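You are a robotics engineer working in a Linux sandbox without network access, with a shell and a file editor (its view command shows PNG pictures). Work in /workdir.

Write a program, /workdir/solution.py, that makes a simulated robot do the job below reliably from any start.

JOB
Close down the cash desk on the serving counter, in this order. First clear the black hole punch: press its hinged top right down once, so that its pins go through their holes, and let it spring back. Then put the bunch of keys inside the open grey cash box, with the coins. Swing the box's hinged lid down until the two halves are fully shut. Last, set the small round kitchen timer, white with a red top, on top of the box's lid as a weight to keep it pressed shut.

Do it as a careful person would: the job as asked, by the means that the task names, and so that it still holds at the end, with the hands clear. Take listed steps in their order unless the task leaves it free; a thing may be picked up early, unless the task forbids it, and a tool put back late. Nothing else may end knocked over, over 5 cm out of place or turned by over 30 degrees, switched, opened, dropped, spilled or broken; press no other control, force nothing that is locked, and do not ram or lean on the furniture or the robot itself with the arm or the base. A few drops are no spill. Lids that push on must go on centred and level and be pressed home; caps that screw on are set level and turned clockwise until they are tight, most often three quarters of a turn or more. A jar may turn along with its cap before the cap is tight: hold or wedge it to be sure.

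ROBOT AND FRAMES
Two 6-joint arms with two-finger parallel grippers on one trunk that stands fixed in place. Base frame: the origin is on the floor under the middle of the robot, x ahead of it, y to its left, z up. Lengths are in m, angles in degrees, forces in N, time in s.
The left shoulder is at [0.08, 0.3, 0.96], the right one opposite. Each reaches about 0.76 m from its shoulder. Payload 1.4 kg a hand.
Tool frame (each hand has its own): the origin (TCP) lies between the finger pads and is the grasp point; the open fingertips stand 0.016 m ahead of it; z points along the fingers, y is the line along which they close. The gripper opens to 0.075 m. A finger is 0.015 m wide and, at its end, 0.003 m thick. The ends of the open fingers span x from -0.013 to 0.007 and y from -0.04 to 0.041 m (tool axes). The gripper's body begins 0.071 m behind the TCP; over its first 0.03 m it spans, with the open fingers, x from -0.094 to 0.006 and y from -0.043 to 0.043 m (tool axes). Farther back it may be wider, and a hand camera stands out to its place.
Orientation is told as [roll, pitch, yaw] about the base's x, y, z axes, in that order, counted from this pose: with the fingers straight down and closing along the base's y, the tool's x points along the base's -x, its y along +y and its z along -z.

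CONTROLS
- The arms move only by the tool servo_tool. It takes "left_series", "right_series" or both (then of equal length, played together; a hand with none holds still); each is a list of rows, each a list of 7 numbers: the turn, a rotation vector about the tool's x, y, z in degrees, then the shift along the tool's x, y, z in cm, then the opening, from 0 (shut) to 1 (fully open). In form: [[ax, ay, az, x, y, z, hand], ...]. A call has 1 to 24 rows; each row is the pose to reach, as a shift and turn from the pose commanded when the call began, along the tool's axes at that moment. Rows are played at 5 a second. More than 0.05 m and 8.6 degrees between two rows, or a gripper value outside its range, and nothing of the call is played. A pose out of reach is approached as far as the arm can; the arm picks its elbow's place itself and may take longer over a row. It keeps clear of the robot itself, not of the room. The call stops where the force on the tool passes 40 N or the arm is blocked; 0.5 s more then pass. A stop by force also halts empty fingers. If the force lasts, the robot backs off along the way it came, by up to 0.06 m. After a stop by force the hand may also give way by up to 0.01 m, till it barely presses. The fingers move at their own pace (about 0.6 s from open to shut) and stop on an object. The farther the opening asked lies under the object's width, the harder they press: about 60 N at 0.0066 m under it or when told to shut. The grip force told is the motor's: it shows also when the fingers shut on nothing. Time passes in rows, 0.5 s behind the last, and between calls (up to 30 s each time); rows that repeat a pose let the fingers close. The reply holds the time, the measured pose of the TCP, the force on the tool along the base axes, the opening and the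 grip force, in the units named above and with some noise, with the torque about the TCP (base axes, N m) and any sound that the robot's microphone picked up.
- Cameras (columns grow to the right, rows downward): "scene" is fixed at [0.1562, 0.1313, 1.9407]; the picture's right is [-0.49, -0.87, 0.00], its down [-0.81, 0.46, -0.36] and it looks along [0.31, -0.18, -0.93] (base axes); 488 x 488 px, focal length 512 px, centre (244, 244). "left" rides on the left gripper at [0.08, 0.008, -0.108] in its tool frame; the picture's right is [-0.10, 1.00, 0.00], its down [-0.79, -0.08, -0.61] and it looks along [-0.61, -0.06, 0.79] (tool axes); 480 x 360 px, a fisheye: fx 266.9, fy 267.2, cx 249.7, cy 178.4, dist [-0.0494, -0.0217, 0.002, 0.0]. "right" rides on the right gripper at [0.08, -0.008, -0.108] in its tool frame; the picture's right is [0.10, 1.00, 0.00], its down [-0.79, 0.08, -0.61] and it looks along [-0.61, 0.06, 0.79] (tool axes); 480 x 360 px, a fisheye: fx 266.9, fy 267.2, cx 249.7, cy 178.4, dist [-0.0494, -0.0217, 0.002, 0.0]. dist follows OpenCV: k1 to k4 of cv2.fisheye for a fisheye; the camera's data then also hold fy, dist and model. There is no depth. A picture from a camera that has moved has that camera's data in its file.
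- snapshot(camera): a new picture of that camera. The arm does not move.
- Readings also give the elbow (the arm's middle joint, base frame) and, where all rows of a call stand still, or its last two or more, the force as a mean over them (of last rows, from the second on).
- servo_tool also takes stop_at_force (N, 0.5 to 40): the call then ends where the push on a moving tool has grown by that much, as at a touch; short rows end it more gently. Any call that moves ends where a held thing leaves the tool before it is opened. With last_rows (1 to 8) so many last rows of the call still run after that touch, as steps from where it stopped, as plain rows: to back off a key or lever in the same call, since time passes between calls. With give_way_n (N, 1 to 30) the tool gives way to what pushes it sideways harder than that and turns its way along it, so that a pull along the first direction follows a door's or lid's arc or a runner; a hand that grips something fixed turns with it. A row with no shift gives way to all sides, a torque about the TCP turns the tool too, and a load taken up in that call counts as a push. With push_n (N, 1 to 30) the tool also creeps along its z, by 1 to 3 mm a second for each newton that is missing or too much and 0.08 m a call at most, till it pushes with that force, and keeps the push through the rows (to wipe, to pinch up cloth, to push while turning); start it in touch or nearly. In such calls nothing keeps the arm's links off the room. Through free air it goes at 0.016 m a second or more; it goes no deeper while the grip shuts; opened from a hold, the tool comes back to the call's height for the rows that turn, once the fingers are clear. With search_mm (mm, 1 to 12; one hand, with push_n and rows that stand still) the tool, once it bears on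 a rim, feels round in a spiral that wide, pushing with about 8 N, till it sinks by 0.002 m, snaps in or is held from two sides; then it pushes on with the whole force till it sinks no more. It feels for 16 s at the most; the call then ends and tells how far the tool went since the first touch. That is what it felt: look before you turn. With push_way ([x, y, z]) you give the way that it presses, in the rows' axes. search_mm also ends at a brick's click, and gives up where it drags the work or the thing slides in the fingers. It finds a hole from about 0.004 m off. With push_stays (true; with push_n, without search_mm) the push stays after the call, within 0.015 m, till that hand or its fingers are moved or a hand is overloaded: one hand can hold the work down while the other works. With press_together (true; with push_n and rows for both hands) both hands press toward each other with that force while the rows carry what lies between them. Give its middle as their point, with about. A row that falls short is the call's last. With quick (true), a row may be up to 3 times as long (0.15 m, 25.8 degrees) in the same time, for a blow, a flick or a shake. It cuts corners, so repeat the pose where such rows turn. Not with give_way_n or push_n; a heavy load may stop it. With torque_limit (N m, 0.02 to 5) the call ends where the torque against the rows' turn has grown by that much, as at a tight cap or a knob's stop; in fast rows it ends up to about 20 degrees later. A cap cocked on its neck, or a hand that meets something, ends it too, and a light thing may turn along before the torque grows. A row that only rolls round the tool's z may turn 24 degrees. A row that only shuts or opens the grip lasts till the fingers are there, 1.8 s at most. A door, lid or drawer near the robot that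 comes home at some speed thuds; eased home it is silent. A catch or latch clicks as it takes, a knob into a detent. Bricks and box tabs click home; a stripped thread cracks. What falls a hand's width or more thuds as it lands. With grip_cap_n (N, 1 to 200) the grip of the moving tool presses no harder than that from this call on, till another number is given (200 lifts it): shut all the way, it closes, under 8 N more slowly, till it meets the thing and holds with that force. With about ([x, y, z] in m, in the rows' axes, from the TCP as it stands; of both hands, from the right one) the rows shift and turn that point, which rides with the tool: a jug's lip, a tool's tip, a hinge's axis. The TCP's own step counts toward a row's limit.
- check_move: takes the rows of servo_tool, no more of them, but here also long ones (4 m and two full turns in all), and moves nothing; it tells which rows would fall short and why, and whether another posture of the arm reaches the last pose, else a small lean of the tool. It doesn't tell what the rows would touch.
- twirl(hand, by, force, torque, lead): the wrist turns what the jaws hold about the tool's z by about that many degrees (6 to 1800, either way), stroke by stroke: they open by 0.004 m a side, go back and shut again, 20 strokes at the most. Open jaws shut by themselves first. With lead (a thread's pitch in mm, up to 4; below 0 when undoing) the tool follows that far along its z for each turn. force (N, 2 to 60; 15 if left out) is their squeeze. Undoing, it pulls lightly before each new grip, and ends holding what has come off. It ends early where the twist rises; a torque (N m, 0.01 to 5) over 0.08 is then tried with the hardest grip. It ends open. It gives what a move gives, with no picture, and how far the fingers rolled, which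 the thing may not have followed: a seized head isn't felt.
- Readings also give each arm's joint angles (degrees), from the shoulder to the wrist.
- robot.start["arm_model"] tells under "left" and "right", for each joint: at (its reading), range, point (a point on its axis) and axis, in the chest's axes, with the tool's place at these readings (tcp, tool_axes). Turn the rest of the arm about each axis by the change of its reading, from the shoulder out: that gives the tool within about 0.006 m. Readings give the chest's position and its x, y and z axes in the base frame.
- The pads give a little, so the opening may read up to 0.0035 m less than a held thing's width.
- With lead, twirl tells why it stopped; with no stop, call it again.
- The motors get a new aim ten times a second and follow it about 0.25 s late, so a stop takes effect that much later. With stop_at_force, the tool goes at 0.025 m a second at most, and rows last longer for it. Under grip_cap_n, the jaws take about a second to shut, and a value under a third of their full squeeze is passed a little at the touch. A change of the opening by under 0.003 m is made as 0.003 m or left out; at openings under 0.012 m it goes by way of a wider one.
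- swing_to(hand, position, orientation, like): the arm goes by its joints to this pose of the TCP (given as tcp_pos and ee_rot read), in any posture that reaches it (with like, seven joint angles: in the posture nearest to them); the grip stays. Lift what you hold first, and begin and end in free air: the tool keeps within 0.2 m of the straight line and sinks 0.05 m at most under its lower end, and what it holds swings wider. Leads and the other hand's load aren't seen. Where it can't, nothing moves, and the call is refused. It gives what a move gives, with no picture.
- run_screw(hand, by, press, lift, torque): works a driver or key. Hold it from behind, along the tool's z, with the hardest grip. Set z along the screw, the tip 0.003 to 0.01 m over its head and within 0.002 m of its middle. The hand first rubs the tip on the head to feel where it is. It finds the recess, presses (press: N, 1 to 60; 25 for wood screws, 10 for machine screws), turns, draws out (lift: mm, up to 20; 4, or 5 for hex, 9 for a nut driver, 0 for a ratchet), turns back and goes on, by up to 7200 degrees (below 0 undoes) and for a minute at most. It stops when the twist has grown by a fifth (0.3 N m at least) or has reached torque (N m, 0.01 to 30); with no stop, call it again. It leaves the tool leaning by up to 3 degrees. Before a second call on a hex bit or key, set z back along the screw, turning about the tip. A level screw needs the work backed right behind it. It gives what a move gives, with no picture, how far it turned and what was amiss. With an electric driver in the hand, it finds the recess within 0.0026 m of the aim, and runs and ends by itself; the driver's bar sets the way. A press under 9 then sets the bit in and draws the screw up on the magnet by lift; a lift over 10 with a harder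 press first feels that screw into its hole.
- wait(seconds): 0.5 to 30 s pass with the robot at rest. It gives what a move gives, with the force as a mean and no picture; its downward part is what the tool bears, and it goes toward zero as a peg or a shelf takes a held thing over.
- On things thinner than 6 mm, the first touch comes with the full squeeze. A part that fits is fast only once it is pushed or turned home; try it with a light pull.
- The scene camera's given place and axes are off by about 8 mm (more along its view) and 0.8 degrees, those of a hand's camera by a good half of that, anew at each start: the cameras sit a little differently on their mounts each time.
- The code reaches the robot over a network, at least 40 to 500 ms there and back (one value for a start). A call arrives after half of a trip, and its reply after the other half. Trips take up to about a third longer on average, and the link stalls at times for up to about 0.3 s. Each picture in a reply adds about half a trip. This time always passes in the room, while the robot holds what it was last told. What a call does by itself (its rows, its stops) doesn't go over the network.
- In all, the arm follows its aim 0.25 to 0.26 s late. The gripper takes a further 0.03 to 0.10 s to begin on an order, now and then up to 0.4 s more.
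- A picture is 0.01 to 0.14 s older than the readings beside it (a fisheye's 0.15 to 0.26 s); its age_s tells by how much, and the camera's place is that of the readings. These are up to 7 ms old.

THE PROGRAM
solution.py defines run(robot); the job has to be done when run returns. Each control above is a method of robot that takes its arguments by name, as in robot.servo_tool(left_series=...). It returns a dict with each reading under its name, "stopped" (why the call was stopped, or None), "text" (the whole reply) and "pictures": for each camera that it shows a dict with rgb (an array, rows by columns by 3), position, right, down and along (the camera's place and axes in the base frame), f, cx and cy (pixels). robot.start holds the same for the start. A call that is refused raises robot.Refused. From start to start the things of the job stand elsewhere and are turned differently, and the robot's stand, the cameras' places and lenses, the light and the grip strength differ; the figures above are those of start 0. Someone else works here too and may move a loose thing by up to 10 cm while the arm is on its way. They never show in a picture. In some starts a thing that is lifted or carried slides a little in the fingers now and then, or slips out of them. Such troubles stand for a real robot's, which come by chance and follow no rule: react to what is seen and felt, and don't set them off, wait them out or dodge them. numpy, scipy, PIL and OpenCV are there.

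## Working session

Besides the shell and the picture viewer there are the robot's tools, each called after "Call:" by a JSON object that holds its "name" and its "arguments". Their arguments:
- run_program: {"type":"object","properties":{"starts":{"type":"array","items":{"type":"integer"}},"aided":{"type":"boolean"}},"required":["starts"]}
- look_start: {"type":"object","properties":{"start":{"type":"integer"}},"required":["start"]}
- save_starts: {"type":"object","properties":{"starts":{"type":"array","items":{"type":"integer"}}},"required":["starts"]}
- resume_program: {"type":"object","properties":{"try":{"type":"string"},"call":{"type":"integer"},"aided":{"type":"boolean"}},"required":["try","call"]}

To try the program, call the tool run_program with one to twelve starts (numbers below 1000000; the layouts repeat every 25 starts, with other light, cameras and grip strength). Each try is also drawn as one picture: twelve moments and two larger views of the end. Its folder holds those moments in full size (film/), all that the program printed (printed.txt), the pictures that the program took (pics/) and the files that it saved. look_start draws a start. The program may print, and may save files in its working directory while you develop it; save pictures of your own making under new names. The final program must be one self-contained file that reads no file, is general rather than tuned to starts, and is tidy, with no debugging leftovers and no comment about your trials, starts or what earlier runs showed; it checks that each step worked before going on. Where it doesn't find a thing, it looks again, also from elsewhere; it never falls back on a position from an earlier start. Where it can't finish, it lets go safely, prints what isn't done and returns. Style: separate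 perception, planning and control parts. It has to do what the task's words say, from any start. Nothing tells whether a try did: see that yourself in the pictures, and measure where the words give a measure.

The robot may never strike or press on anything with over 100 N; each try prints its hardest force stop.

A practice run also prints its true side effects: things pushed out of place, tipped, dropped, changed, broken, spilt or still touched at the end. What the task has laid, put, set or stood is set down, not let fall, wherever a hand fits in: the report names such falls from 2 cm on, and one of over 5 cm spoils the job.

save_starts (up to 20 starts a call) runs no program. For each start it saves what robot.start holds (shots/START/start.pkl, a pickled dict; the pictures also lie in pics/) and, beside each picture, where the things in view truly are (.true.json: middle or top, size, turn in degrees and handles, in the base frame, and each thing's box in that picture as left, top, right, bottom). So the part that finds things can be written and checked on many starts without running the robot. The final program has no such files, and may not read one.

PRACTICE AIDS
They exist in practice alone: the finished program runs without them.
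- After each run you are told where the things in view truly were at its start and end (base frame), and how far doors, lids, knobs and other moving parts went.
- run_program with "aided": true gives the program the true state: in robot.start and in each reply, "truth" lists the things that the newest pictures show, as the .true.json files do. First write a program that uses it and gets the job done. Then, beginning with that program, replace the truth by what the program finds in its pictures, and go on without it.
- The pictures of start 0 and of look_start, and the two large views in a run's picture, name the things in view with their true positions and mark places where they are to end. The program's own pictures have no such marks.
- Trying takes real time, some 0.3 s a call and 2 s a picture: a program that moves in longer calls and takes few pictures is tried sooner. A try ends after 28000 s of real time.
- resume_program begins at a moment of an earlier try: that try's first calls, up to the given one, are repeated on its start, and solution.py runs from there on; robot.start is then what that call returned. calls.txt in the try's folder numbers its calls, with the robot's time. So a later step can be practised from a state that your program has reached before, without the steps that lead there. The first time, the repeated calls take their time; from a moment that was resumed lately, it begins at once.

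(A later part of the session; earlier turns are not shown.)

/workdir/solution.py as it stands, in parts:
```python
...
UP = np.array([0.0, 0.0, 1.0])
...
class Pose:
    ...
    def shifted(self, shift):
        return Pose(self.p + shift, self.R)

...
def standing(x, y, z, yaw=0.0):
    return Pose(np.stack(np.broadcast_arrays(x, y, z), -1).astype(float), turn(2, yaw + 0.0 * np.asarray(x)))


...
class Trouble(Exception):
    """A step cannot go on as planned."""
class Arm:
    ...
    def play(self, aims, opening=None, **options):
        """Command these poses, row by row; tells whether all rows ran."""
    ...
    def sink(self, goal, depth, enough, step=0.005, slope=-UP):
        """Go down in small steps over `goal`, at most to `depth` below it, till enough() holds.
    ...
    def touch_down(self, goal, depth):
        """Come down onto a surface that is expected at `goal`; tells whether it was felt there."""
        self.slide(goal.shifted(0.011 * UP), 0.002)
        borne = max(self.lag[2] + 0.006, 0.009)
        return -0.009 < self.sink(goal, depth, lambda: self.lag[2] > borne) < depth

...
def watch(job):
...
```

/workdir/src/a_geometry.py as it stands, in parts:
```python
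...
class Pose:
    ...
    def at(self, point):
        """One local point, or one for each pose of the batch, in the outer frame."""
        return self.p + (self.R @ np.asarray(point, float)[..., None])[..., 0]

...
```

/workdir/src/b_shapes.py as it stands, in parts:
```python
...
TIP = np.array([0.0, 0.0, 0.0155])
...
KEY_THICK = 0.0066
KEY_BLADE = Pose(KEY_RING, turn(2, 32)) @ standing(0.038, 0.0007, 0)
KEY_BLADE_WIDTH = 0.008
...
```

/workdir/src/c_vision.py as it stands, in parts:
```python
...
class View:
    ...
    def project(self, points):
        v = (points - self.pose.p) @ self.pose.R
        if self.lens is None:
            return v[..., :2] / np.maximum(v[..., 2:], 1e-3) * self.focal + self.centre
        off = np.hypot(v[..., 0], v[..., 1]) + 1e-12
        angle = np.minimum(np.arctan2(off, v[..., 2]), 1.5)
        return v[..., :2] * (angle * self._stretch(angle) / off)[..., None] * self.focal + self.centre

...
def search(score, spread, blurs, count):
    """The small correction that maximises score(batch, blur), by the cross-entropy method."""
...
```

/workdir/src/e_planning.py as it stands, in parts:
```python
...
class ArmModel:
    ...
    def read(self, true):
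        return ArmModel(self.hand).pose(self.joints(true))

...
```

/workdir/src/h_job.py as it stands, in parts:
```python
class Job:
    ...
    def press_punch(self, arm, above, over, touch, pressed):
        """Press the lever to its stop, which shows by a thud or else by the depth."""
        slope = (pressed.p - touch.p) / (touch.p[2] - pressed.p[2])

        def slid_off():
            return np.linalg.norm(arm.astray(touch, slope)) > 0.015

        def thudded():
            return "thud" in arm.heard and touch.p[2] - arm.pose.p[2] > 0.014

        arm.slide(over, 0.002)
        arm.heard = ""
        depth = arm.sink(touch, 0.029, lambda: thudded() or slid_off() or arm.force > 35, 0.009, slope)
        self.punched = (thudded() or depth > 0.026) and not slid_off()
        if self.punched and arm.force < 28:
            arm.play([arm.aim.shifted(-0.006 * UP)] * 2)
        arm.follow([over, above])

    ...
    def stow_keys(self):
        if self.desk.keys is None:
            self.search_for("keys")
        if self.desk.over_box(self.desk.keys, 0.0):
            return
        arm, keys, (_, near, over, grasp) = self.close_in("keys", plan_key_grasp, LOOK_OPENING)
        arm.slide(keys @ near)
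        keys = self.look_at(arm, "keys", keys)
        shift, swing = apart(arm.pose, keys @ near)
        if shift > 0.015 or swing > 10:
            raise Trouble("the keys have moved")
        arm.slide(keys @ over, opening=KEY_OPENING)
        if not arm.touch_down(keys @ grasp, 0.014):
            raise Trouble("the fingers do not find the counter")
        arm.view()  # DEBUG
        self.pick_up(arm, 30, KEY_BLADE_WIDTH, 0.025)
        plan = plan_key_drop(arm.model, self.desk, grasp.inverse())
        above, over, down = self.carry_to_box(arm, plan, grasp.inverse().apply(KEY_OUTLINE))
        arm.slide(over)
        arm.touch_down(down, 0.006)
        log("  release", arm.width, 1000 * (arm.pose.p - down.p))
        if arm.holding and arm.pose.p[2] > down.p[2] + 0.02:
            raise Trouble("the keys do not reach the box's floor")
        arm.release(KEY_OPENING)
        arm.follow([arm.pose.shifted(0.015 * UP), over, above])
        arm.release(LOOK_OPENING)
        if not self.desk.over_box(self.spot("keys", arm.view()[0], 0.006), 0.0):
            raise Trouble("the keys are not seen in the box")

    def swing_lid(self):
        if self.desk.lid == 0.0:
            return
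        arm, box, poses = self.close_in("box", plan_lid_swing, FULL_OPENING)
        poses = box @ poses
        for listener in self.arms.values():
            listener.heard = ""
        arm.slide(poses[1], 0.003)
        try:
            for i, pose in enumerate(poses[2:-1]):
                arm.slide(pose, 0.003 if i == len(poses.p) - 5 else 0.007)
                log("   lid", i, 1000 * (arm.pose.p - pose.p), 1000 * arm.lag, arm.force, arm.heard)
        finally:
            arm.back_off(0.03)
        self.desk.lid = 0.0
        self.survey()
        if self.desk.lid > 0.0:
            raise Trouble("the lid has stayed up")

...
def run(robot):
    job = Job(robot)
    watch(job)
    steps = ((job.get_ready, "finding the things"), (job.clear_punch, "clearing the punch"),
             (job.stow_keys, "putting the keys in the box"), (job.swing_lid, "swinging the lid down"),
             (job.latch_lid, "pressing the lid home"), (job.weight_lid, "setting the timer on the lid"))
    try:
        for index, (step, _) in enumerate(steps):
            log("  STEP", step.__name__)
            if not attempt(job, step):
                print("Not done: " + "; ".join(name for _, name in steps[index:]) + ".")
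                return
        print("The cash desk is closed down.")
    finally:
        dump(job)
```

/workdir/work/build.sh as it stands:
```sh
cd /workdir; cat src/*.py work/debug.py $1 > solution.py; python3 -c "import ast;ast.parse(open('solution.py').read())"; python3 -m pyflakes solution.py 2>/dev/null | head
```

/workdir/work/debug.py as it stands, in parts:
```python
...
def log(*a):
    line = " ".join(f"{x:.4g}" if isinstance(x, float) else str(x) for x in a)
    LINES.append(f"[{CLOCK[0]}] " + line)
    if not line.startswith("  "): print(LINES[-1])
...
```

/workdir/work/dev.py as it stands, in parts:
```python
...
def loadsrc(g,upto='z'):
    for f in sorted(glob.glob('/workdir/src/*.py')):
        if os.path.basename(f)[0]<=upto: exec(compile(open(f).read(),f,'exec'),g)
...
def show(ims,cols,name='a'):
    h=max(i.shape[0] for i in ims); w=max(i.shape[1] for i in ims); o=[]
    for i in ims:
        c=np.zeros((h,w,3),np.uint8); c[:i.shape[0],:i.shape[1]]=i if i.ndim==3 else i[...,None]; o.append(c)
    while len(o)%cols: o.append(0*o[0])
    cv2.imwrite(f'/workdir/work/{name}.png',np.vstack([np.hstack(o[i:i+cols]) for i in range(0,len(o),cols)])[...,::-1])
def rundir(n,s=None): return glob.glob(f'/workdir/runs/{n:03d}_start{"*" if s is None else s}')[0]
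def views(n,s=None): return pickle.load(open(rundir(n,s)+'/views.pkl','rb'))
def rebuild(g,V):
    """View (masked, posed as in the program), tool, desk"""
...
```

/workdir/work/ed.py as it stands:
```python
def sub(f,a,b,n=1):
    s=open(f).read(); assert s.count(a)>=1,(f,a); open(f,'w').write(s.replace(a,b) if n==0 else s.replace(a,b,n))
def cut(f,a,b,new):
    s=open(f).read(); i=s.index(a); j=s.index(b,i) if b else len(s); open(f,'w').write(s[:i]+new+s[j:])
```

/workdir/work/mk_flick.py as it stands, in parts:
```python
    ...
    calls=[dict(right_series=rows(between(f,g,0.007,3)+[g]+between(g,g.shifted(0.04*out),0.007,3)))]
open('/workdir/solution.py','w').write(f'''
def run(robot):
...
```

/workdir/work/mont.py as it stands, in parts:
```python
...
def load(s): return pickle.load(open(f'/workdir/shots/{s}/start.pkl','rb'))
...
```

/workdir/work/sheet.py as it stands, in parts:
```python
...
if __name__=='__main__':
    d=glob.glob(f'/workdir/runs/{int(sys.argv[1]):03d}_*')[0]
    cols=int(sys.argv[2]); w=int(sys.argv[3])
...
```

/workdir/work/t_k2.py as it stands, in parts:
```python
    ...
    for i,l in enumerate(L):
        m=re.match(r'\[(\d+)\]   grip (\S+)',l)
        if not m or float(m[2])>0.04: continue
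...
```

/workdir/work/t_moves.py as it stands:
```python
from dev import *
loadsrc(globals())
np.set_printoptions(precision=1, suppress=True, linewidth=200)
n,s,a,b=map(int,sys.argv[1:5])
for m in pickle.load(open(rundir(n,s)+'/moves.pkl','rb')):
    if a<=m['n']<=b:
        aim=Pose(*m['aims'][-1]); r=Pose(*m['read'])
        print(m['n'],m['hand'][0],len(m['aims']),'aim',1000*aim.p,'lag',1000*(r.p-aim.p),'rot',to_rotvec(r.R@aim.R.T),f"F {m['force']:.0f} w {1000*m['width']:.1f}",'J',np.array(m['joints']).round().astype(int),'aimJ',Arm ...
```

Call:
{"name": "run_program", "arguments": {"starts": [147,145,152,159,171,164,169,174]}}

```text
start 147: the program ran to its end; ended at 186 s after 87 calls; force stops 0; side effects: none; picture: runs/023_start147/film.png
truly, at the start (base frame, m): hole punch lever middle [0.56, 0.26, 0.938], turned to -0.0 degrees (shut 0.0, open 16.0); bunch of keys middle [0.613, -0.316, 0.883], turned 16.0 degrees; cash box top [0.566, -0.097, 0.884], turned -86.0 degrees; cash box lid middle [0.696, -0.087, 1.014], turned to 105.0 degrees (shut 0.0, open 105.0); kitchen timer middle [0.485, 0.135, 0.897], turned -86.0 degrees; hole punch middle [0.57, 0.26, 0.899], turned -90.0 degrees; dial middle [0.485, 0.135, 0.928], turned to 0.0 degrees (shut 0.0, open 355.0); coin middle [0.552, -0.175, 0.885], turned -101.0 degrees; coin middle [0.545, -0.125, 0.885], turned -61.0 degrees; coin middle [0.602, -0.167, 0.885], turned 98.0 degrees; cash box middle [0.566, -0.097, 0.906], turned -86.0 degrees; coin middle [0.538, -0.076, 0.885], turned -21.0 degrees; coin middle [0.594, -0.118, 0.885], turned 138.0 degrees; coin middle [0.587, -0.069, 0.885], turned 179.0 degrees; coin middle [0.53, -0.027, 0.885], turned 19.0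 degrees; card reader cancel key middle [0.69, -0.411, 0.905], slid to -0.0 (shut 0.0, open 0.002)
truly, at the end (base frame, m): hole punch lever middle [0.56, 0.26, 0.938], turned to -0.0 degrees (shut 0.0, open 16.0); bunch of keys middle [0.563, -0.093, 0.888], turned -26.0 degrees; cash box top [0.566, -0.097, 0.884], turned -85.0 degrees; cash box lid middle [0.696, -0.087, 1.014], turned to 105.0 degrees (shut 0.0, open 105.0); kitchen timer middle [0.485, 0.135, 0.897], turned -86.0 degrees; cash box middle [0.566, -0.097, 0.906], turned -85.0 degrees; coin middle [0.586, -0.069, 0.885], turned 178.0 degrees; coin middle [0.594, -0.118, 0.885], turned 139.0 degrees; coin middle [0.538, -0.076, 0.885], turned -21.0 degrees; coin middle [0.546, -0.125, 0.885], turned -62.0 degrees; coin middle [0.58, -0.019, 0.885], turned -141.0 degrees; coin middle [0.53, -0.027, 0.885], turned 19.0 degrees; coin middle [0.602, -0.167, 0.885], turned 99.0 degrees; coin middle [0.552, -0.175, 0.885], turned -101.0 degrees; coffee machine switch middle [0.775, -0.158, 0.898], turned to -7.0 degrees (shut -7.0, open 7.0); dial middle [0.485, 0.135, 0.928], turned to 0.0 degrees (shut 0.0, open 355.0)
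truly, parts that move: hole punch lever turns from 0 (shut) to 16 (open) degrees: -0 at the start, -0 to 15.6 on the way, -0 at the end; cash box lid turns from 0 (shut) to 105 (open) degrees: 105 at the start, 105 to 105 on the way, 105 at the end; dial turns from 0 (shut) to 355 (open) degrees: 0 at the start, 0 to 0 on the way, 0 at the end; card reader cancel key slides from 0 (shut) to 2 (open) mm: -0 at the start, -0 to -0 on the way, -0 at the end; card reader enter key slides from 0 (shut) to 2 (open) mm: -0 at the start, -0 to -0 on the way, -0 at the end; coffee machine switch turns from -7 (shut) to 7 (open) degrees: -7 at the start, -7 to -7 on the way, -7 at the end; card reader five key slides from 0 (shut) to 2 (open) mm: -0 at the start, -0 to -0 on the way, -0 at the end; butter lid turns from 0 (shut) to 95 (open) degrees: -0 at the start, -0 to -0 on the way, -0 at the end
[44] heard: thud

start 145: the program ran to its end; ended at 189 s after 84 calls; force stops 0; side effects: none; picture: runs/023_start145/film.png
truly, at the start (base frame, m): hole punch lever middle [0.46, 0.16, 0.938], turned to -0.0 degrees (shut 0.0, open 16.0); bunch of keys middle [0.477, -0.47, 0.883], turned -156.0 degrees; cash box top [0.465, -0.163, 0.884], turned -137.0 degrees; cash box lid middle [0.554, -0.258, 1.014], turned to 105.0 degrees (shut 0.0, open 105.0); kitchen timer middle [0.483, 0.04, 0.897], turned 12.0 degrees; coin middle [0.432, -0.235, 0.885], turned 47.0 degrees; coin middle [0.395, -0.201, 0.885], turned -153.0 degrees; hole punch middle [0.47, 0.16, 0.899], turned -90.0 degrees; coin middle [0.466, -0.198, 0.885], turned 87.0 degrees; coin middle [0.43, -0.164, 0.885], turned -113.0 degrees; cash box middle [0.465, -0.163, 0.906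], turned -137.0 degrees; coin middle [0.5, -0.162, 0.885], turned 127.0 degrees; coin middle [0.464, -0.128, 0.885], turned -73.0 degrees; desk bell middle [0.52, 0.52, 0.911], turned 90.0 degrees; dial middle [0.483, 0.04, 0.928], turned to 0.0 degrees (shut 0.0, open 355.0); guest pager middle [0.62, 0.25, 0.89], turned -90.0 degrees
truly, at the end (base frame, m): hole punch lever middle [0.46, 0.16, 0.938], turned to -0.0 degrees (shut 0.0, open 16.0); bunch of keys middle [0.46, -0.161, 0.888], turned -145.0 degrees; cash box top [0.465, -0.163, 0.884], turned -137.0 degrees; cash box lid middle [0.554, -0.258, 1.014], turned to 105.0 degrees (shut 0.0, open 105.0); kitchen timer middle [0.483, 0.04, 0.897], turned 12.0 degrees; cash box middle [0.465, -0.163, 0.906], turned -137.0 degrees; coin middle [0.467, -0.199, 0.885], turned 87.0 degrees; coin middle [0.43, -0.164, 0.885], turned -113.0 degrees; coin middle [0.5, -0.162, 0.885], turned 127.0 degrees; coin middle [0.432, -0.235, 0.885], turned 47.0 degrees; coin middle [0.464, -0.128, 0.885], turned -73.0 degrees; coin middle [0.396, -0.201, 0.885], turned -153.0 degrees; coin middle [0.535, -0.125, 0.885], turned 167.0 degrees; coin middle [0.498, -0.091, 0.885], turned -33.0 degrees; dial middle [0.483, 0.04, 0.928], turned to 0.0 degrees (shut 0.0, open 355.0); coffee machine switch middle [0.675, -0.258, 0.898], turned to -7.0 degrees (shut -7.0, open 7.0)
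truly, parts that move: hole punch lever turns from 0 (shut) to 16 (open) degrees: -0 at the start, -0 to 16 on the way, -0 at the end; cash box lid turns from 0 (shut) to 105 (open) degrees: 105 at the start, 105 to 105 on the way, 105 at the end; dial turns from 0 (shut) to 355 (open) degrees: 0 at the start, 0 to 0 on the way, 0 at the end; card reader cancel key slides from 0 (shut) to 2 (open) mm: -0 at the start, -0 to -0 on the way, -0 at the end; card reader enter key slides from 0 (shut) to 2 (open) mm: -0 at the start, -0 to -0 on the way, -0 at the end; pager one key slides from 0 (shut) to 4 (open) mm: -0 at the start, -0 to -0 on the way, -0 at the end; pager four key slides from 0 (shut) to 4 (open) mm: -0 at the start, -0 to -0 on the way, -0 at the end; pager three key slides from 0 (shut) to 4 (open) mm: -0 at the start, -0 to -0 on the way, -0 at the end
[41] heard: thud

start 152: the program ran to its end; ended at 212 s after 90 calls; force stops 0; side effects: none; picture: runs/023_start152/film.png
truly, at the start (base frame, m): hole punch lever middle [0.56, 0.26, 0.938], turned to -0.0 degrees (shut 0.0, open 16.0); bunch of keys middle [0.496, -0.31, 0.883], turned -96.0 degrees; cash box top [0.544, -0.105, 0.884], turned 101.0 degrees; cash box lid middle [0.416, -0.13, 1.014], turned to 105.0 degrees (shut 0.0, open 105.0); kitchen timer middle [0.568, 0.128, 0.897], turned -108.0 degrees; hole punch middle [0.57, 0.26, 0.899], turned -90.0 degrees; dial middle [0.568, 0.128, 0.928], turned to 0.0 degrees (shut 0.0, open 355.0); coin middle [0.54, -0.184, 0.885], turned 45.0 degrees; coin middle [0.526, -0.136, 0.885], turned 5.0 degrees; coin middle [0.513, -0.087, 0.885], turned -35.0 degrees; cash box middle [0.544, -0.105, 0.906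], turned 101.0 degrees; coin middle [0.588, -0.171, 0.885], turned -155.0 degrees; coin middle [0.575, -0.123, 0.885], turned 165.0 degrees; coin middle [0.5, -0.039, 0.885], turned -75.0 degrees; guest pager middle [0.72, 0.35, 0.89], turned -90.0 degrees; guest pager middle [0.72, 0.21, 0.89], turned -90.0 degrees
truly, at the end (base frame, m): hole punch lever middle [0.56, 0.26, 0.938], turned to -0.0 degrees (shut 0.0, open 16.0); bunch of keys middle [0.534, -0.153, 0.889], turned -131.0 degrees; cash box top [0.544, -0.105, 0.884], turned 101.0 degrees; cash box lid middle [0.416, -0.13, 1.014], turned to 105.0 degrees (shut 0.0, open 105.0); kitchen timer middle [0.568, 0.128, 0.897], turned -108.0 degrees; coin middle [0.537, -0.183, 0.885], turned 45.0 degrees; coin middle [0.526, -0.136, 0.885], turned 5.0 degrees; coin middle [0.588, -0.171, 0.885], turned -155.0 degrees; cash box middle [0.544, -0.105, 0.906], turned 101.0 degrees; coin middle [0.575, -0.123, 0.885], turned 165.0 degrees; coin middle [0.513, -0.087, 0.885], turned -35.0 degrees; coin middle [0.562, -0.074, 0.885], turned 125.0 degrees; coin middle [0.5, -0.039, 0.885], turned -75.0 degrees; coin middle [0.548, -0.026, 0.885], turned 85.0 degrees; coffee machine switch middle [0.775, -0.158, 0.898], turned to -7.0 degrees (shut -7.0, open 7.0); card reader cancel key middle [0.69, -0.411, 0.905], slid to -0.0 (shut 0.0, open 0.002)
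truly, parts that move: hole punch lever turns from 0 (shut) to 16 (open) degrees: -0 at the start, -0 to 16 on the way, -0 at the end; cash box lid turns from 0 (shut) to 105 (open) degrees: 105 at the start, 105 to 105 on the way, 105 at the end; dial turns from 0 (shut) to 355 (open) degrees: 0 at the start, 0 to 0 on the way, 0 at the end; card reader five key slides from 0 (shut) to 2 (open) mm: -0 at the start, -0 to -0 on the way, -0 at the end; coffee machine switch turns from -7 (shut) to 7 (open) degrees: -7 at the start, -7 to -7 on the way, -7 at the end; card reader cancel key slides from 0 (shut) to 2 (open) mm: -0 at the start, -0 to -0 on the way, -0 at the end; card reader enter key slides from 0 (shut) to 2 (open) mm: -0 at the start, -0 to -0 on the way, -0 at the end; pager one key slides from 0 (shut) to 4 (open) mm: -0 at the start, -0 to -0 on the way, -0 at the end
[43] heard: thud

start 159: the program ran to its end; ended at 196 s after 84 calls; force stops 0; side effects: none; picture: runs/023_start159/film.png
truly, at the start (base frame, m): hole punch lever middle [0.56, 0.26, 0.938], turned to -0.0 degrees (shut 0.0, open 16.0); bunch of keys middle [0.539, -0.358, 0.883], turned 136.0 degrees; cash box top [0.579, -0.064, 0.884], turned 62.0 degrees; cash box lid middle [0.465, -0.002, 1.014], turned to 105.0 degrees (shut 0.0, open 105.0); kitchen timer middle [0.574, 0.136, 0.897], turned -11.0 degrees; hole punch middle [0.57, 0.26, 0.899], turned -90.0 degrees; coin middle [0.525, -0.122, 0.885], turned 6.0 degrees; coin middle [0.571, -0.143, 0.885], turned 166.0 degrees; dial middle [0.574, 0.136, 0.928], turned to 0.0 degrees (shut 0.0, open 355.0); coin middle [0.546, -0.076, 0.885], turned -34.0 degrees; coin middle [0.591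, -0.097, 0.885], turned 126.0 degrees; cash box middle [0.579, -0.064, 0.906], turned 62.0 degrees; card reader cancel key middle [0.69, -0.411, 0.905], slid to -0.0 (shut 0.0, open 0.002); coin middle [0.567, -0.031, 0.885], turned -75.0 degrees; card reader enter key middle [0.685, -0.443, 0.905], slid to -0.0 (shut 0.0, open 0.002); guest pager middle [0.72, 0.35, 0.89], turned -90.0 degrees
truly, at the end (base frame, m): hole punch lever middle [0.56, 0.26, 0.938], turned to -0.0 degrees (shut 0.0, open 16.0); bunch of keys middle [0.592, -0.067, 0.888], turned -169.0 degrees; cash box top [0.579, -0.064, 0.884], turned 62.0 degrees; cash box lid middle [0.465, -0.002, 1.014], turned to 105.0 degrees (shut 0.0, open 105.0); kitchen timer middle [0.574, 0.136, 0.897], turned -11.0 degrees; coin middle [0.525, -0.122, 0.885], turned 6.0 degrees; coin middle [0.571, -0.143, 0.885], turned 166.0 degrees; coin middle [0.546, -0.076, 0.885], turned -34.0 degrees; coin middle [0.593, -0.097, 0.885], turned 126.0 degrees; cash box middle [0.579, -0.064, 0.906], turned 62.0 degrees; coin middle [0.567, -0.031, 0.885], turned -74.0 degrees; coin middle [0.612, -0.052, 0.885], turned 86.0 degrees; coin middle [0.587, 0.015, 0.885], turned -114.0 degrees; coin middle [0.633, -0.006, 0.885], turned 46.0 degrees; coffee machine switch middle [0.775, -0.158, 0.898], turned to -7.0 degrees (shut -7.0, open 7.0); dial middle [0.574, 0.136, 0.928], turned to 0.0 degrees (shut 0.0, open 355.0)
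truly, parts that move: hole punch lever turns from 0 (shut) to 16 (open) degrees: -0 at the start, -0 to 16 on the way, -0 at the end; cash box lid turns from 0 (shut) to 105 (open) degrees: 105 at the start, 105 to 105 on the way, 105 at the end; dial turns from 0 (shut) to 355 (open) degrees: 0 at the start, 0 to 0 on the way, 0 at the end; card reader cancel key slides from 0 (shut) to 2 (open) mm: -0 at the start, -0 to -0 on the way, -0 at the end; card reader enter key slides from 0 (shut) to 2 (open) mm: -0 at the start, -0 to -0 on the way, -0 at the end; card reader five key slides from 0 (shut) to 2 (open) mm: -0 at the start, -0 to -0 on the way, -0 at the end; coffee machine switch turns from -7 (shut) to 7 (open) degrees: -7 at the start, -7 to -7 on the way, -7 at the end; butter lid turns from 0 (shut) to 95 (open) degrees: -0 at the start, -0 to -0 on the way, -0 at the end
[44] heard: thud

start 171: the program ran to its end; ended at 190 s after 87 calls; force stops 0; side effects: none; picture: runs/023_start171/film.png
truly, at the start (base frame, m): hole punch lever middle [0.56, 0.26, 0.938], turned to -0.0 degrees (shut 0.0, open 16.0); bunch of keys middle [0.502, -0.221, 0.883], turned -58.0 degrees; cash box top [0.568, -0.035, 0.884], turned 8.0 degrees; cash box lid middle [0.549, 0.094, 1.014], turned to 105.0 degrees (shut 0.0, open 105.0); kitchen timer middle [0.543, 0.127, 0.897], turned -57.0 degrees; hole punch middle [0.57, 0.26, 0.899], turned -90.0 degrees; dial middle [0.543, 0.127, 0.928], turned to 0.0 degrees (shut 0.0, open 355.0); coin middle [0.5, -0.076, 0.885], turned 113.0 degrees; coin middle [0.549, -0.065, 0.885], turned 72.0 degrees; coin middle [0.489, -0.027, 0.885], turned -48.0 degrees; cash box middle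 [0.568, -0.035, 0.906], turned 8.0 degrees; coin middle [0.538, -0.016, 0.885], turned -88.0 degrees; coin middle [0.598, -0.054, 0.885], turned 32.0 degrees; card reader cancel key middle [0.69, -0.411, 0.905], slid to -0.0 (shut 0.0, open 0.002); guest pager middle [0.72, 0.35, 0.89], turned -90.0 degrees; card reader enter key middle [0.685, -0.443, 0.905], slid to -0.0 (shut 0.0, open 0.002)
truly, at the end (base frame, m): hole punch lever middle [0.56, 0.26, 0.938], turned to -0.0 degrees (shut 0.0, open 16.0); bunch of keys middle [0.53, -0.043, 0.888], turned -26.0 degrees; cash box top [0.568, -0.035, 0.884], turned 8.0 degrees; cash box lid middle [0.549, 0.094, 1.014], turned to 105.0 degrees (shut 0.0, open 105.0); kitchen timer middle [0.543, 0.127, 0.897], turned -57.0 degrees; cash box middle [0.568, -0.035, 0.906], turned 8.0 degrees; coin middle [0.538, -0.016, 0.885], turned -88.0 degrees; coin middle [0.55, -0.064, 0.885], turned 72.0 degrees; coin middle [0.587, -0.005, 0.885], turned -128.0 degrees; coin middle [0.49, -0.026, 0.885], turned -47.0 degrees; coin middle [0.598, -0.054, 0.885], turned 32.0 degrees; coin middle [0.5, -0.076, 0.885], turned 113.0 degrees; coin middle [0.636, 0.006, 0.885], turned -168.0 degrees; coin middle [0.647, -0.043, 0.885], turned -8.0 degrees; dial middle [0.543, 0.127, 0.928], turned to 0.0 degrees (shut 0.0, open 355.0); coffee machine switch middle [0.775, -0.158, 0.898], turned to -7.0 degrees (shut -7.0, open 7.0)
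truly, parts that move: hole punch lever turns from 0 (shut) to 16 (open) degrees: -0 at the start, -0 to 16 on the way, -0 at the end; cash box lid turns from 0 (shut) to 105 (open) degrees: 105 at the start, 105 to 105 on the way, 105 at the end; dial turns from 0 (shut) to 355 (open) degrees: 0 at the start, 0 to 0 on the way, 0 at the end; card reader cancel key slides from 0 (shut) to 2 (open) mm: -0 at the start, -0 to -0 on the way, -0 at the end; card reader enter key slides from 0 (shut) to 2 (open) mm: -0 at the start, -0 to -0 on the way, -0 at the end; card reader five key slides from 0 (shut) to 2 (open) mm: -0 at the start, -0 to -0 on the way, -0 at the end; coffee machine switch turns from -7 (shut) to 7 (open) degrees: -7 at the start, -7 to -7 on the way, -7 at the end
[42] heard: thud

start 164: the program ran to its end; ended at 172 s after 83 calls; force stops 0; side effects: none; picture: runs/023_start164/film.png
truly, at the start (base frame, m): hole punch lever middle [0.51, 0.21, 0.938], turned to -0.0 degrees (shut 0.0, open 16.0); bunch of keys middle [0.599, -0.328, 0.883], turned 54.0 degrees; cash box top [0.528, -0.107, 0.884], turned 96.0 degrees; cash box lid middle [0.399, -0.121, 1.014], turned to 105.0 degrees (shut 0.0, open 105.0); kitchen timer middle [0.453, 0.093, 0.897], turned -64.0 degrees; hole punch middle [0.52, 0.21, 0.899], turned -90.0 degrees; coin middle [0.517, -0.185, 0.885], turned 40.0 degrees; dial middle [0.453, 0.093, 0.928], turned to 0.0 degrees (shut 0.0, open 355.0); coin middle [0.508, -0.136, 0.885], turned 0.0 degrees; coin middle [0.499, -0.087, 0.885], turned -40.0 degrees; coin middle [0.566, -0.176, 0.885], turned -160.0 degrees; cash box middle [0.528, -0.107, 0.906], turned 96.0 degrees; coin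 middle [0.557, -0.127, 0.885], turned 160.0 degrees; coin middle [0.49, -0.038, 0.885], turned -80.0 degrees; coin middle [0.548, -0.078, 0.885], turned 120.0 degrees; coin middle [0.539, -0.029, 0.885], turned 80.0 degrees
truly, at the end (base frame, m): hole punch lever middle [0.51, 0.21, 0.938], turned to -0.0 degrees (shut 0.0, open 16.0); bunch of keys middle [0.536, -0.13, 0.889], turned 62.0 degrees; cash box top [0.528, -0.107, 0.884], turned 96.0 degrees; cash box lid middle [0.399, -0.121, 1.014], turned to 105.0 degrees (shut 0.0, open 105.0); kitchen timer middle [0.453, 0.093, 0.897], turned -64.0 degrees; cash box middle [0.528, -0.107, 0.906], turned 96.0 degrees; coin middle [0.508, -0.136, 0.885], turned 0.0 degrees; coin middle [0.499, -0.087, 0.885], turned -40.0 degrees; coin middle [0.557, -0.127, 0.885], turned 160.0 degrees; coin middle [0.548, -0.078, 0.885], turned 120.0 degrees; coin middle [0.517, -0.185, 0.885], turned 40.0 degrees; coin middle [0.49, -0.038, 0.885], turned -80.0 degrees; coin middle [0.566, -0.176, 0.885], turned -160.0 degrees; coin middle [0.539, -0.029, 0.885], turned 80.0 degrees; dial middle [0.453, 0.093, 0.928], turned to 0.0 degrees (shut 0.0, open 355.0); coffee machine switch middle [0.725, -0.208, 0.898], turned to -7.0 degrees (shut -7.0, open 7.0)
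truly, parts that move: hole punch lever turns from 0 (shut) to 16 (open) degrees: -0 at the start, -0 to 16 on the way, -0 at the end; cash box lid turns from 0 (shut) to 105 (open) degrees: 105 at the start, 105 to 105 on the way, 105 at the end; dial turns from 0 (shut) to 355 (open) degrees: 0 at the start, 0 to 0 on the way, 0 at the end; card reader cancel key slides from 0 (shut) to 2 (open) mm: -0 at the start, -0 to -0 on the way, -0 at the end; card reader enter key slides from 0 (shut) to 2 (open) mm: -0 at the start, -0 to -0 on the way, -0 at the end; coffee machine switch turns from -7 (shut) to 7 (open) degrees: -7 at the start, -7 to -7 on the way, -7 at the end; card reader five key slides from 0 (shut) to 2 (open) mm: -0 at the start, -0 to -0 on the way, -0 at the end; butter lid turns from 0 (shut) to 95 (open) degrees: -0 at the start, -0 to -0 on the way, -0 at the end
[41] heard: thud

start 169: the program ran to its end; ended at 212 s after 83 calls; force stops 0; side effects: none; picture: runs/023_start169/film.png
truly, at the start (base frame, m): hole punch lever middle [0.51, 0.21, 0.938], turned to -0.0 degrees (shut 0.0, open 16.0); bunch of keys middle [0.548, -0.405, 0.883], turned 173.0 degrees; cash box top [0.502, -0.134, 0.884], turned -176.0 degrees; cash box lid middle [0.51, -0.264, 1.014], turned to 105.0 degrees (shut 0.0, open 105.0); kitchen timer middle [0.571, 0.082, 0.897], turned 86.0 degrees; hole punch middle [0.52, 0.21, 0.899], turned -90.0 degrees; coin middle [0.431, -0.169, 0.885], turned 8.0 degrees; coin middle [0.481, -0.162, 0.885], turned 48.0 degrees; card reader cancel key middle [0.64, -0.461, 0.905], slid to -0.0 (shut 0.0, open 0.002); card reader enter key middle [0.635, -0.493, 0.905], slid to -0.0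 (shut 0.0, open 0.002); coin middle [0.424, -0.119, 0.885], turned 168.0 degrees; coin middle [0.53, -0.155, 0.885], turned 88.0 degrees; cash box middle [0.502, -0.134, 0.906], turned -176.0 degrees; card reader five key middle [0.669, -0.483, 0.911], slid to -0.0 (shut 0.0, open 0.002); coin middle [0.474, -0.113, 0.885], turned -152.0 degrees; coin middle [0.58, -0.149, 0.885], turned 128.0 degrees
truly, at the end (base frame, m): hole punch lever middle [0.51, 0.21, 0.938], turned to -0.0 degrees (shut 0.0, open 16.0); bunch of keys middle [0.499, -0.123, 0.888], turned 119.0 degrees; cash box top [0.502, -0.134, 0.884], turned -176.0 degrees; cash box lid middle [0.51, -0.264, 1.014], turned to 105.0 degrees (shut 0.0, open 105.0); kitchen timer middle [0.571, 0.082, 0.897], turned 86.0 degrees; cash box middle [0.502, -0.134, 0.906], turned -176.0 degrees; coin middle [0.474, -0.113, 0.885], turned -152.0 degrees; coin middle [0.481, -0.162, 0.885], turned 48.0 degrees; coin middle [0.424, -0.119, 0.885], turned 168.0 degrees; coin middle [0.524, -0.106, 0.885], turned -112.0 degrees; coin middle [0.431, -0.169, 0.885], turned 8.0 degrees; coin middle [0.53, -0.155, 0.885], turned 88.0 degrees; coin middle [0.573, -0.099, 0.885], turned -72.0 degrees; coin middle [0.58, -0.149, 0.885], turned 128.0 degrees; dial middle [0.571, 0.082, 0.928], turned to 0.0 degrees (shut 0.0, open 355.0); coffee machine switch middle [0.725, -0.208, 0.898], turned to -7.0 degrees (shut -7.0, open 7.0)
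truly, parts that move: hole punch lever turns from 0 (shut) to 16 (open) degrees: -0 at the start, -0 to 16 on the way, -0 at the end; cash box lid turns from 0 (shut) to 105 (open) degrees: 105 at the start, 105 to 105 on the way, 105 at the end; card reader cancel key slides from 0 (shut) to 2 (open) mm: -0 at the start, -0 to -0 on the way, -0 at the end; card reader enter key slides from 0 (shut) to 2 (open) mm: -0 at the start, -0 to -0 on the way, -0 at the end; card reader five key slides from 0 (shut) to 2 (open) mm: -0 at the start, -0 to -0 on the way, -0 at the end; dial turns from 0 (shut) to 355 (open) degrees: 0 at the start, 0 to 0 on the way, 0 at the end; butter lid turns from 0 (shut) to 95 (open) degrees: -0 at the start, -0 to -0 on the way, -0 at the end; pager one key slides from 0 (shut) to 4 (open) mm: -0 at the start, -0 to -0 on the way, -0 at the end
[43] heard: thud

start 174: the program ran to its end; ended at 179 s after 88 calls; force stops 0; side effects: none; picture: runs/023_start174/film.png
truly, at the start (base frame, m): hole punch lever middle [0.56, 0.21, 0.938], turned to -0.0 degrees (shut 0.0, open 16.0); bunch of keys middle [0.589, -0.308, 0.883], turned -31.0 degrees; cash box top [0.572, -0.12, 0.884], turned 21.0 degrees; cash box lid middle [0.526, 0.002, 1.014], turned to 105.0 degrees (shut 0.0, open 105.0); kitchen timer middle [0.487, 0.08, 0.897], turned 170.0 degrees; coin middle [0.514, -0.174, 0.885], turned 125.0 degrees; coin middle [0.493, -0.128, 0.885], turned -35.0 degrees; hole punch middle [0.57, 0.21, 0.899], turned -90.0 degrees; coin middle [0.56, -0.153, 0.885], turned 85.0 degrees; coin middle [0.539, -0.108, 0.885], turned -75.0 degrees; dial middle [0.487, 0.08, 0.928], turned to 0.0 degrees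 (shut 0.0, open 355.0); cash box middle [0.572, -0.12, 0.906], turned 21.0 degrees; coin middle [0.605, -0.132, 0.885], turned 45.0 degrees; coin middle [0.584, -0.087, 0.885], turned -115.0 degrees; coin middle [0.651, -0.112, 0.885], turned 4.0 degrees; guest pager middle [0.72, 0.3, 0.89], turned -90.0 degrees
truly, at the end (base frame, m): hole punch lever middle [0.56, 0.21, 0.938], turned to -0.0 degrees (shut 0.0, open 16.0); bunch of keys middle [0.537, -0.138, 0.888], turned -13.0 degrees; cash box top [0.572, -0.12, 0.884], turned 21.0 degrees; cash box lid middle [0.526, 0.002, 1.014], turned to 105.0 degrees (shut 0.0, open 105.0); kitchen timer middle [0.487, 0.08, 0.897], turned 170.0 degrees; cash box middle [0.572, -0.12, 0.906], turned 21.0 degrees; coin middle [0.539, -0.108, 0.885], turned -75.0 degrees; coin middle [0.56, -0.153, 0.885], turned 85.0 degrees; coin middle [0.584, -0.087, 0.885], turned -115.0 degrees; coin middle [0.605, -0.132, 0.885], turned 45.0 degrees; coin middle [0.496, -0.127, 0.885], turned -35.0 degrees; coin middle [0.514, -0.174, 0.885], turned 125.0 degrees; coin middle [0.63, -0.066, 0.885], turned -156.0 degrees; coin middle [0.651, -0.112, 0.885], turned 4.0 degrees; dial middle [0.487, 0.08, 0.928], turned to 0.0 degrees (shut 0.0, open 355.0); coffee machine switch middle [0.775, -0.208, 0.898], turned to -7.0 degrees (shut -7.0, open 7.0)
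truly, parts that move: hole punch lever turns from 0 (shut) to 16 (open) degrees: -0 at the start, -0 to 16 on the way, -0 at the end; cash box lid turns from 0 (shut) to 105 (open) degrees: 105 at the start, 105 to 105 on the way, 105 at the end; dial turns from 0 (shut) to 355 (open) degrees: 0 at the start, 0 to 0 on the way, 0 at the end; card reader cancel key slides from 0 (shut) to 2 (open) mm: -0 at the start, -0 to -0 on the way, -0 at the end; card reader enter key slides from 0 (shut) to 2 (open) mm: -0 at the start, -0 to -0 on the way, -0 at the end; butter lid turns from 0 (shut) to 95 (open) degrees: -0 at the start, -0 to -0 on the way, -0 at the end; pager one key slides from 0 (shut) to 4 (open) mm: -0 at the start, -0 to -0 on the way, -0 at the end; coffee machine switch turns from -7 (shut) to 7 (open) degrees: -7 at the start, -7 to -7 on the way, -7 at the end
[43] heard: thud
```

```bash
cd /workdir; cat > work/punchsum.sh <<'E'
for d in $*; do echo -n "$d: "; sed -n '/STEP clear_punch/,/STEP stow/p' $d/log.txt | grep -E "plan punch|sink|thud" | python3 -c "
import sys,re
L=sys.stdin.read().splitlines(); S=[re.search(r'below (\S+) lag (\S+) force (\S+) \[\s*(\S+)\s+(\S+)\s*\]',l) for l in L if 'sink' in l]
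print('| x:',' '.join(str(round(float(s[4]))) for s in S),'| end',S[-1][1],S[-1][2],S[-1][3],'thud' if any('thud' in l for l in L) else 'NO THUD')"; done
E
sh work/punchsum.sh runs/023_*; sed -n '/STEP clear_punch/,/STEP stow/p' runs/023_start147/log.txt; cd work; OMP_NUM_THREADS=1 python3 t_k2.py 23;  python3 t_moves.py 23 147 38 47
```

```text
runs/023_start145: | x: 1 1 0 0 0 0 0 0 0 0 0 -1 | end 25.2 55.8 26.7 thud
runs/023_start147: | x: 0 0 0 0 0 0 0 0 0 -1 -1 -1 -2 -3 | end 30.0 73.8 29.1 thud
runs/023_start152: | x: 0 0 -1 0 -1 -1 -1 -2 -2 | end 23.7 37.3 15.4 thud
runs/023_start159: | x: 0 1 0 -1 0 0 0 0 0 0 -1 -1 | end 24.0 56.8 22.4 thud
runs/023_start164: | x: 1 0 0 0 1 1 1 1 0 0 -1 | end 25.3 45.9 20.3 thud
runs/023_start169: | x: 1 0 0 0 0 0 0 0 0 -1 -1 -2 -2 | end 27.0 61.7 26.0 thud
runs/023_start171: | x: 1 0 0 0 0 0 0 -1 | end 23.3 30.0 12.2 thud
runs/023_start174: | x: 0 1 0 0 -1 -1 -1 -1 -1 -1 -1 -2 -2 -3 | end 28.7 68.8 25.4 thud
[23]   STEP clear_punch
[23]   plan punch left cost 1.4 [-3.9 32.8 70.2 57.6  0.6  1. ]
[28]   see punch [570.4 259.3 882.9] -1.1 match 0.60 share 1.00
[31]     sink below -14.3 lag 1.0 force 7.7 [ 0.4 -0.6]
[32]     sink below -6.7 lag 2.4 force 1.5 [-0.5  0.8]
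[33]     sink below 0.2 lag 4.5 force 7.9 [-0.4  0.8]
[34]     sink below 0.7 lag 13.0 force 9.7 [-0.5  0.9]
[35]     sink below 1.4 lag 21.3 force 10.4 [-0.4  0.9]
[36]     sink below 4.1 lag 27.6 force 10.7 [-0.4  0.7]
[37]     sink below 6.4 lag 34.3 force 13.5 [-0.2  0.5]
[38]     sink below 8.4 lag 41.3 force 15.3 [-0.4 -0.1]
[39]     sink below 12.1 lag 46.7 force 18.1 [-0.5  0.4]
[40]     sink below 14.2 lag 53.6 force 19.8 [-0.6  0. ]
[41]     sink below 16.7 lag 60.1 force 22.5 [-1.1 -0.1]
[42]     sink below 19.9 lag 65.9 force 24.3 [-1.2  0.2]
[43]     sink below 24.4 lag 70.4 force 26.6 [-2.2 -0.1]
[44] heard: thud
[44]     sink below 30.0 lag 73.8 force 29.1 [-3.4 -0. ]
[46]   STEP stow_keys
023_start145 63 w 0.0075 below -6.1 dz looks [-3.3 -3.7] belief [11.7  1.1  7.9] seen [8.9 1.8 5.5] m 0.22 sh 0.53 tilt 11 flip 0
023_start147 64 w 0.0074 below 0.7 dz looks [-0.9 -0.4] belief [11.9 -0.4  3.4] seen [13.8 -1.2  4. ] m 0.27 sh 0.93 tilt 40 flip 1
023_start152 68 w 0.0075 below -1.1 dz looks [0.2 1.7] belief [11.2  0.1  3.7] seen [11.3 -0.4  3.4] m 0.34 sh 0.60 tilt 14 flip 0
023_start159 64 w 0.0075 below -1.4 dz looks [ 0.2 -0.3] belief [ 5.3 -0.1  3.7] seen [ 3.5 -1.4  3.4] m 0.35 sh 0.55 tilt 30 flip 0
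023_start164 61 w 0.0076 below -0.3 dz looks [2.5 2.2] belief [ 7.8 -1.2  4.7] seen [ 7.3 -0.9  5.1] m 0.30 sh 1.00 tilt 18 flip 1
023_start169 64 w 0.0075 below -3.0 dz looks [-0.9 -2.2] belief [5.7 0.1 4.5] seen [ 5.4 -0.9  4.6] m 0.27 sh 0.56 tilt 20 flip 0
023_start171 64 w 0.0075 below -1.1 dz looks [-2.3 -4.2] belief [11.8  0.2  4.9] seen [12.1  0.4  4.5] m 0.33 sh 0.96 tilt 41 flip 1
023_start174 64 w 0.0075 below 2.2 dz looks [-2.3 -1.8] belief [11.2  0.   1.1] seen [13.4  0.   2.5] m 0.34 sh 0.99 tilt 31 flip 1
38 l 3 aim [522.8 263.2 917.1] lag [-2.9  0.4 41.3] rot [-0.2 -3.2  0.2] F 15 w 0.0 J [ 4 31  0 71 55 90  1] aimJ [-5 35 73 52  0  1]
39 l 3 aim [522.7 263.2 908.1] lag [-4.  -0.1 46.7] rot [-0.2 -3.1  0.2] F 18 w 0.0 J [ 4 30  0 72 54 90  1] aimJ [-5 35 75 50  0  1]
40 l 3 aim [522.4 263.4 899.1] lag [-4.4  0.1 53.6] rot [-0.3 -3.8  0.2] F 20 w 0.0 J [ 4 30  0 74 53 90  1] aimJ [-4 35 77 48  0  1]
41 l 3 aim [522.2 263.4 890.1] lag [-4.6  0.2 60.1] rot [-0.3 -3.9  0.2] F 23 w 0.0 J [ 4 29  0 75 52 90  1] aimJ [-4 35 78 46  0  1]
42 l 3 aim [521.8 263.3 881.1] lag [-5.3 -0.  65.9] rot [-0.3 -4.   0.2] F 24 w 0.0 J [ 5 29  0 76 51 90  1] aimJ [-4 36 80 44  0  1]
43 l 3 aim [521.3 263.4 872.1] lag [-5.5  0.2 70.4] rot [-0.3 -4.1  0.2] F 27 w 0.0 J [ 4 29  0 78 50 90  1] aimJ [-4 36 82 42  0  1]
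44 l 3 aim [520.4 263.4 863.1] lag [-5.5  0.1 73.8] rot [-0.3 -4.   0.2] F 29 w 0.0 J [ 5 29  0 79 48 90  1] aimJ [-5 36 83 40  0  1]
45 l 21 aim [ 508.5  265.2 1014.2] lag [ 1.  -0.6 -8.3] rot [ 0.3  0.9 -0. ] F 6 w 0.0 J [ 4 35  0 53 73 90  1] aimJ [-4 34 53 73  0  1]
```

```bash
cd /workdir/work; cat > t_k3.py <<'E'
from dev import *; loadsrc(globals(),'f')
import re
ims=[]
for D in sorted(glob.glob(f'/workdir/runs/{int(sys.argv[1]):03d}_*')):
    L=open(D+'/log.txt').read().splitlines(); VS={V['n']:V for V in pickle.load(open(D+'/views.pkl','rb'))}
    for l in L:
        m=re.match(r'\[(\d+)\]   grip (\S+)',l)
        if not m or float(m[2])>0.04: continue
        V=VS[int(m[1])+1]; v,t,d=rebuild(globals(),V)
        im=cv2.resize((255*(v.rgb/255.)**.6).astype(np.uint8),None,fx=3,fy=3,interpolation=cv2.INTER_CUBIC)
        u=((v.project(t.at(TIP))+.5)*3).astype(int)
        im=im[max(u[1]-140,0):u[1]+160,u[0]-150:u[0]+150].copy()
        cv2.putText(im,D[-3:],(5,20),0,.7,(255,255,0),2); ims.append(im)
show(ims,4)
E
python3 t_k3.py 23
```

```text
(no output)
```

View /workdir/work/a.png

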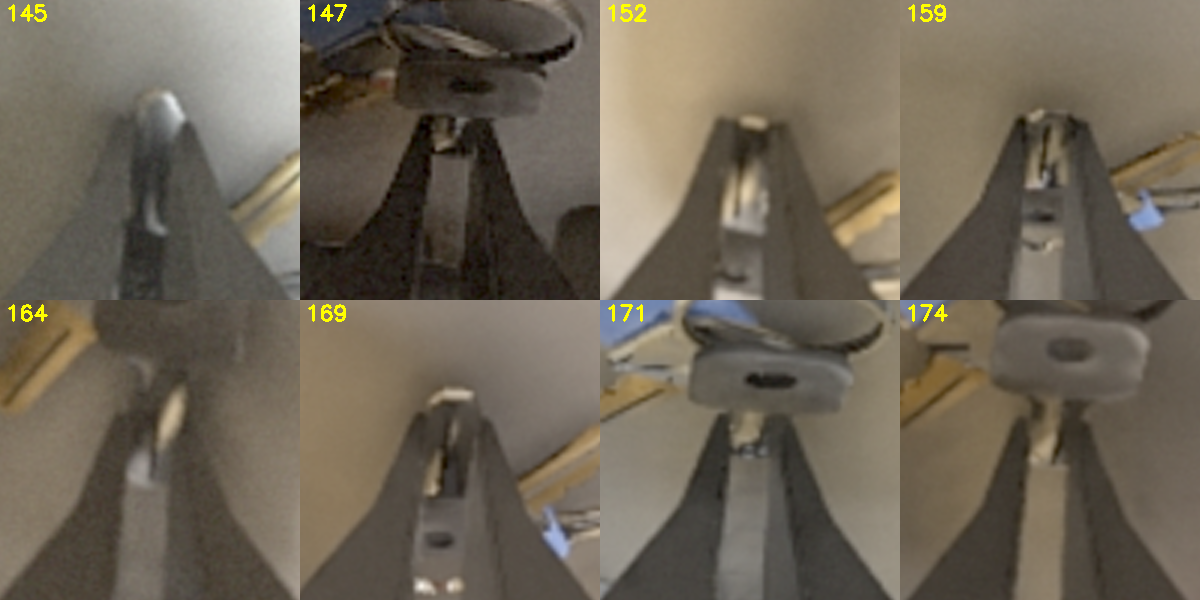

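```bash
cd /workdir/work; cat > e1.py <<'E'
from ed import *
sub('../src/b_shapes.py','standing(0.038, 0.0007, 0)','standing(0.0373, 0.001, 0)')
sub('../src/h_job.py','depth = arm.sink(touch, 0.029,','depth = arm.sink(touch, 0.035,')
sub('../src/h_job.py','''        if self.punched and arm.force < 28:
            arm.play([arm.aim.shifted(-0.006 * UP)] * 2)''','''        if self.punched and arm.force < 34:
            arm.play([arm.aim.shifted(-step * UP) for step in (0.004, 0.008, 0.008)])''')
sub('../src/h_job.py','''        if not arm.touch_down(keys @ grasp, 0.014):
            raise Trouble("the fingers do not find the counter")
''','''        arm.touch_down(keys @ grasp, 0.014)
''')
E
python3 e1.py; cat > final.py <<'E'
import glob,re,ast,sys
s=''.join(open(f).read() for f in sorted(glob.glob('/workdir/src/*.py')))
s=''.join(l for l in s.splitlines(True) if not re.match(r'\s*log\(',l) and '# DEBUG' not in l and l.strip()!='watch(job)')
i=s.index('    try:\n        for index, (step, _)')
body=s[i:].split('\n')[1:]
body=body[:body.index('    finally:')]
s=s[:i]+'\n'.join(l[4:] for l in body)+'\n'
t=ast.parse(s); open('/workdir/solution.py','w').write(s)
names=[n.id for n in ast.walk(t) if isinstance(n,ast.Name) and isinstance(n.ctx,ast.Load)]+[n.attr for n in ast.walk(t) if isinstance(n,ast.Attribute) and isinstance(n.ctx,ast.Load)]
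for n in ast.walk(t):
    if isinstance(n,(ast.FunctionDef,ast.ClassDef)):
        if n.name not in names and not n.name.startswith('__'): print('unused',n.name)
    if isinstance(n,ast.FunctionDef):
        loads={m.id for m in ast.walk(n) if isinstance(m,ast.Name) and isinstance(m.ctx,ast.Load)}
        for v in {m.id for m in ast.walk(n) if isinstance(m,ast.Name) and isinstance(m.ctx,ast.Store)}|{a.arg for a in n.args.args}:
            if v not in loads and v not in('_','self'): print('unused local',n.name,v)
    if isinstance(n,ast.Name) and isinstance(n.ctx,ast.Store) and n.id.isupper() and n.id not in names: print('unused const',n.id)
    if isinstance(n,ast.Attribute) and isinstance(n.ctx,ast.Store) and n.attr not in names: print('unused attr',n.attr)
    if isinstance(n,(ast.Import,ast.ImportFrom)):
        for a in n.names:
            if (a.asname or a.name) not in names: print('unused import',a.name)
print(len(s.splitlines()),'lines; over 130:',sum(len(l)>130 for l in s.splitlines()),'over 120:',sum(len(l)>120 for l in s.splitlines()))
E
python3 final.py; tail -32 ../solution.py; awk 'length>120{print FILENAME": "FNR": "length}' ../solution.py | wc -l
```

```text
1677 lines; over 130: 10 over 120: 32
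        arm.release(FULL_OPENING)
        self.desk.timer = upright(arm.pose @ held)
        arm.follow([arm.pose.shifted(0.004 * UP), clear], lift=0.004)
        self.survey()
        if not self.desk.timer_on_lid():
            raise Trouble("the timer is not seen standing on the lid")


def attempt(job, step, tries=6):
    """Carry out a step, getting clear and looking again after each trouble; tells whether it was done."""
    for remaining in range(tries, -1, -1):
        try:
            if remaining < tries:
                job.recover()
            if remaining:
                step()
                return True
        except (Trouble, job.robot.Refused) as trouble:
            print(f"{step.__name__}: {trouble}")
    return False


def run(robot):
    job = Job(robot)
    steps = ((job.get_ready, "finding the things"), (job.clear_punch, "clearing the punch"),
             (job.stow_keys, "putting the keys in the box"), (job.swing_lid, "swinging the lid down"),
             (job.latch_lid, "pressing the lid home"), (job.weight_lid, "setting the timer on the lid"))
    for index, (step, _) in enumerate(steps):
        if not attempt(job, step):
            print("Not done: " + "; ".join(name for _, name in steps[index:]) + ".")
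            return
    print("The cash desk is closed down.")
32
```

```bash
cd /workdir; sh work/build.sh; cp solution.py work/keep_024.py
```

```text
(no output)
```

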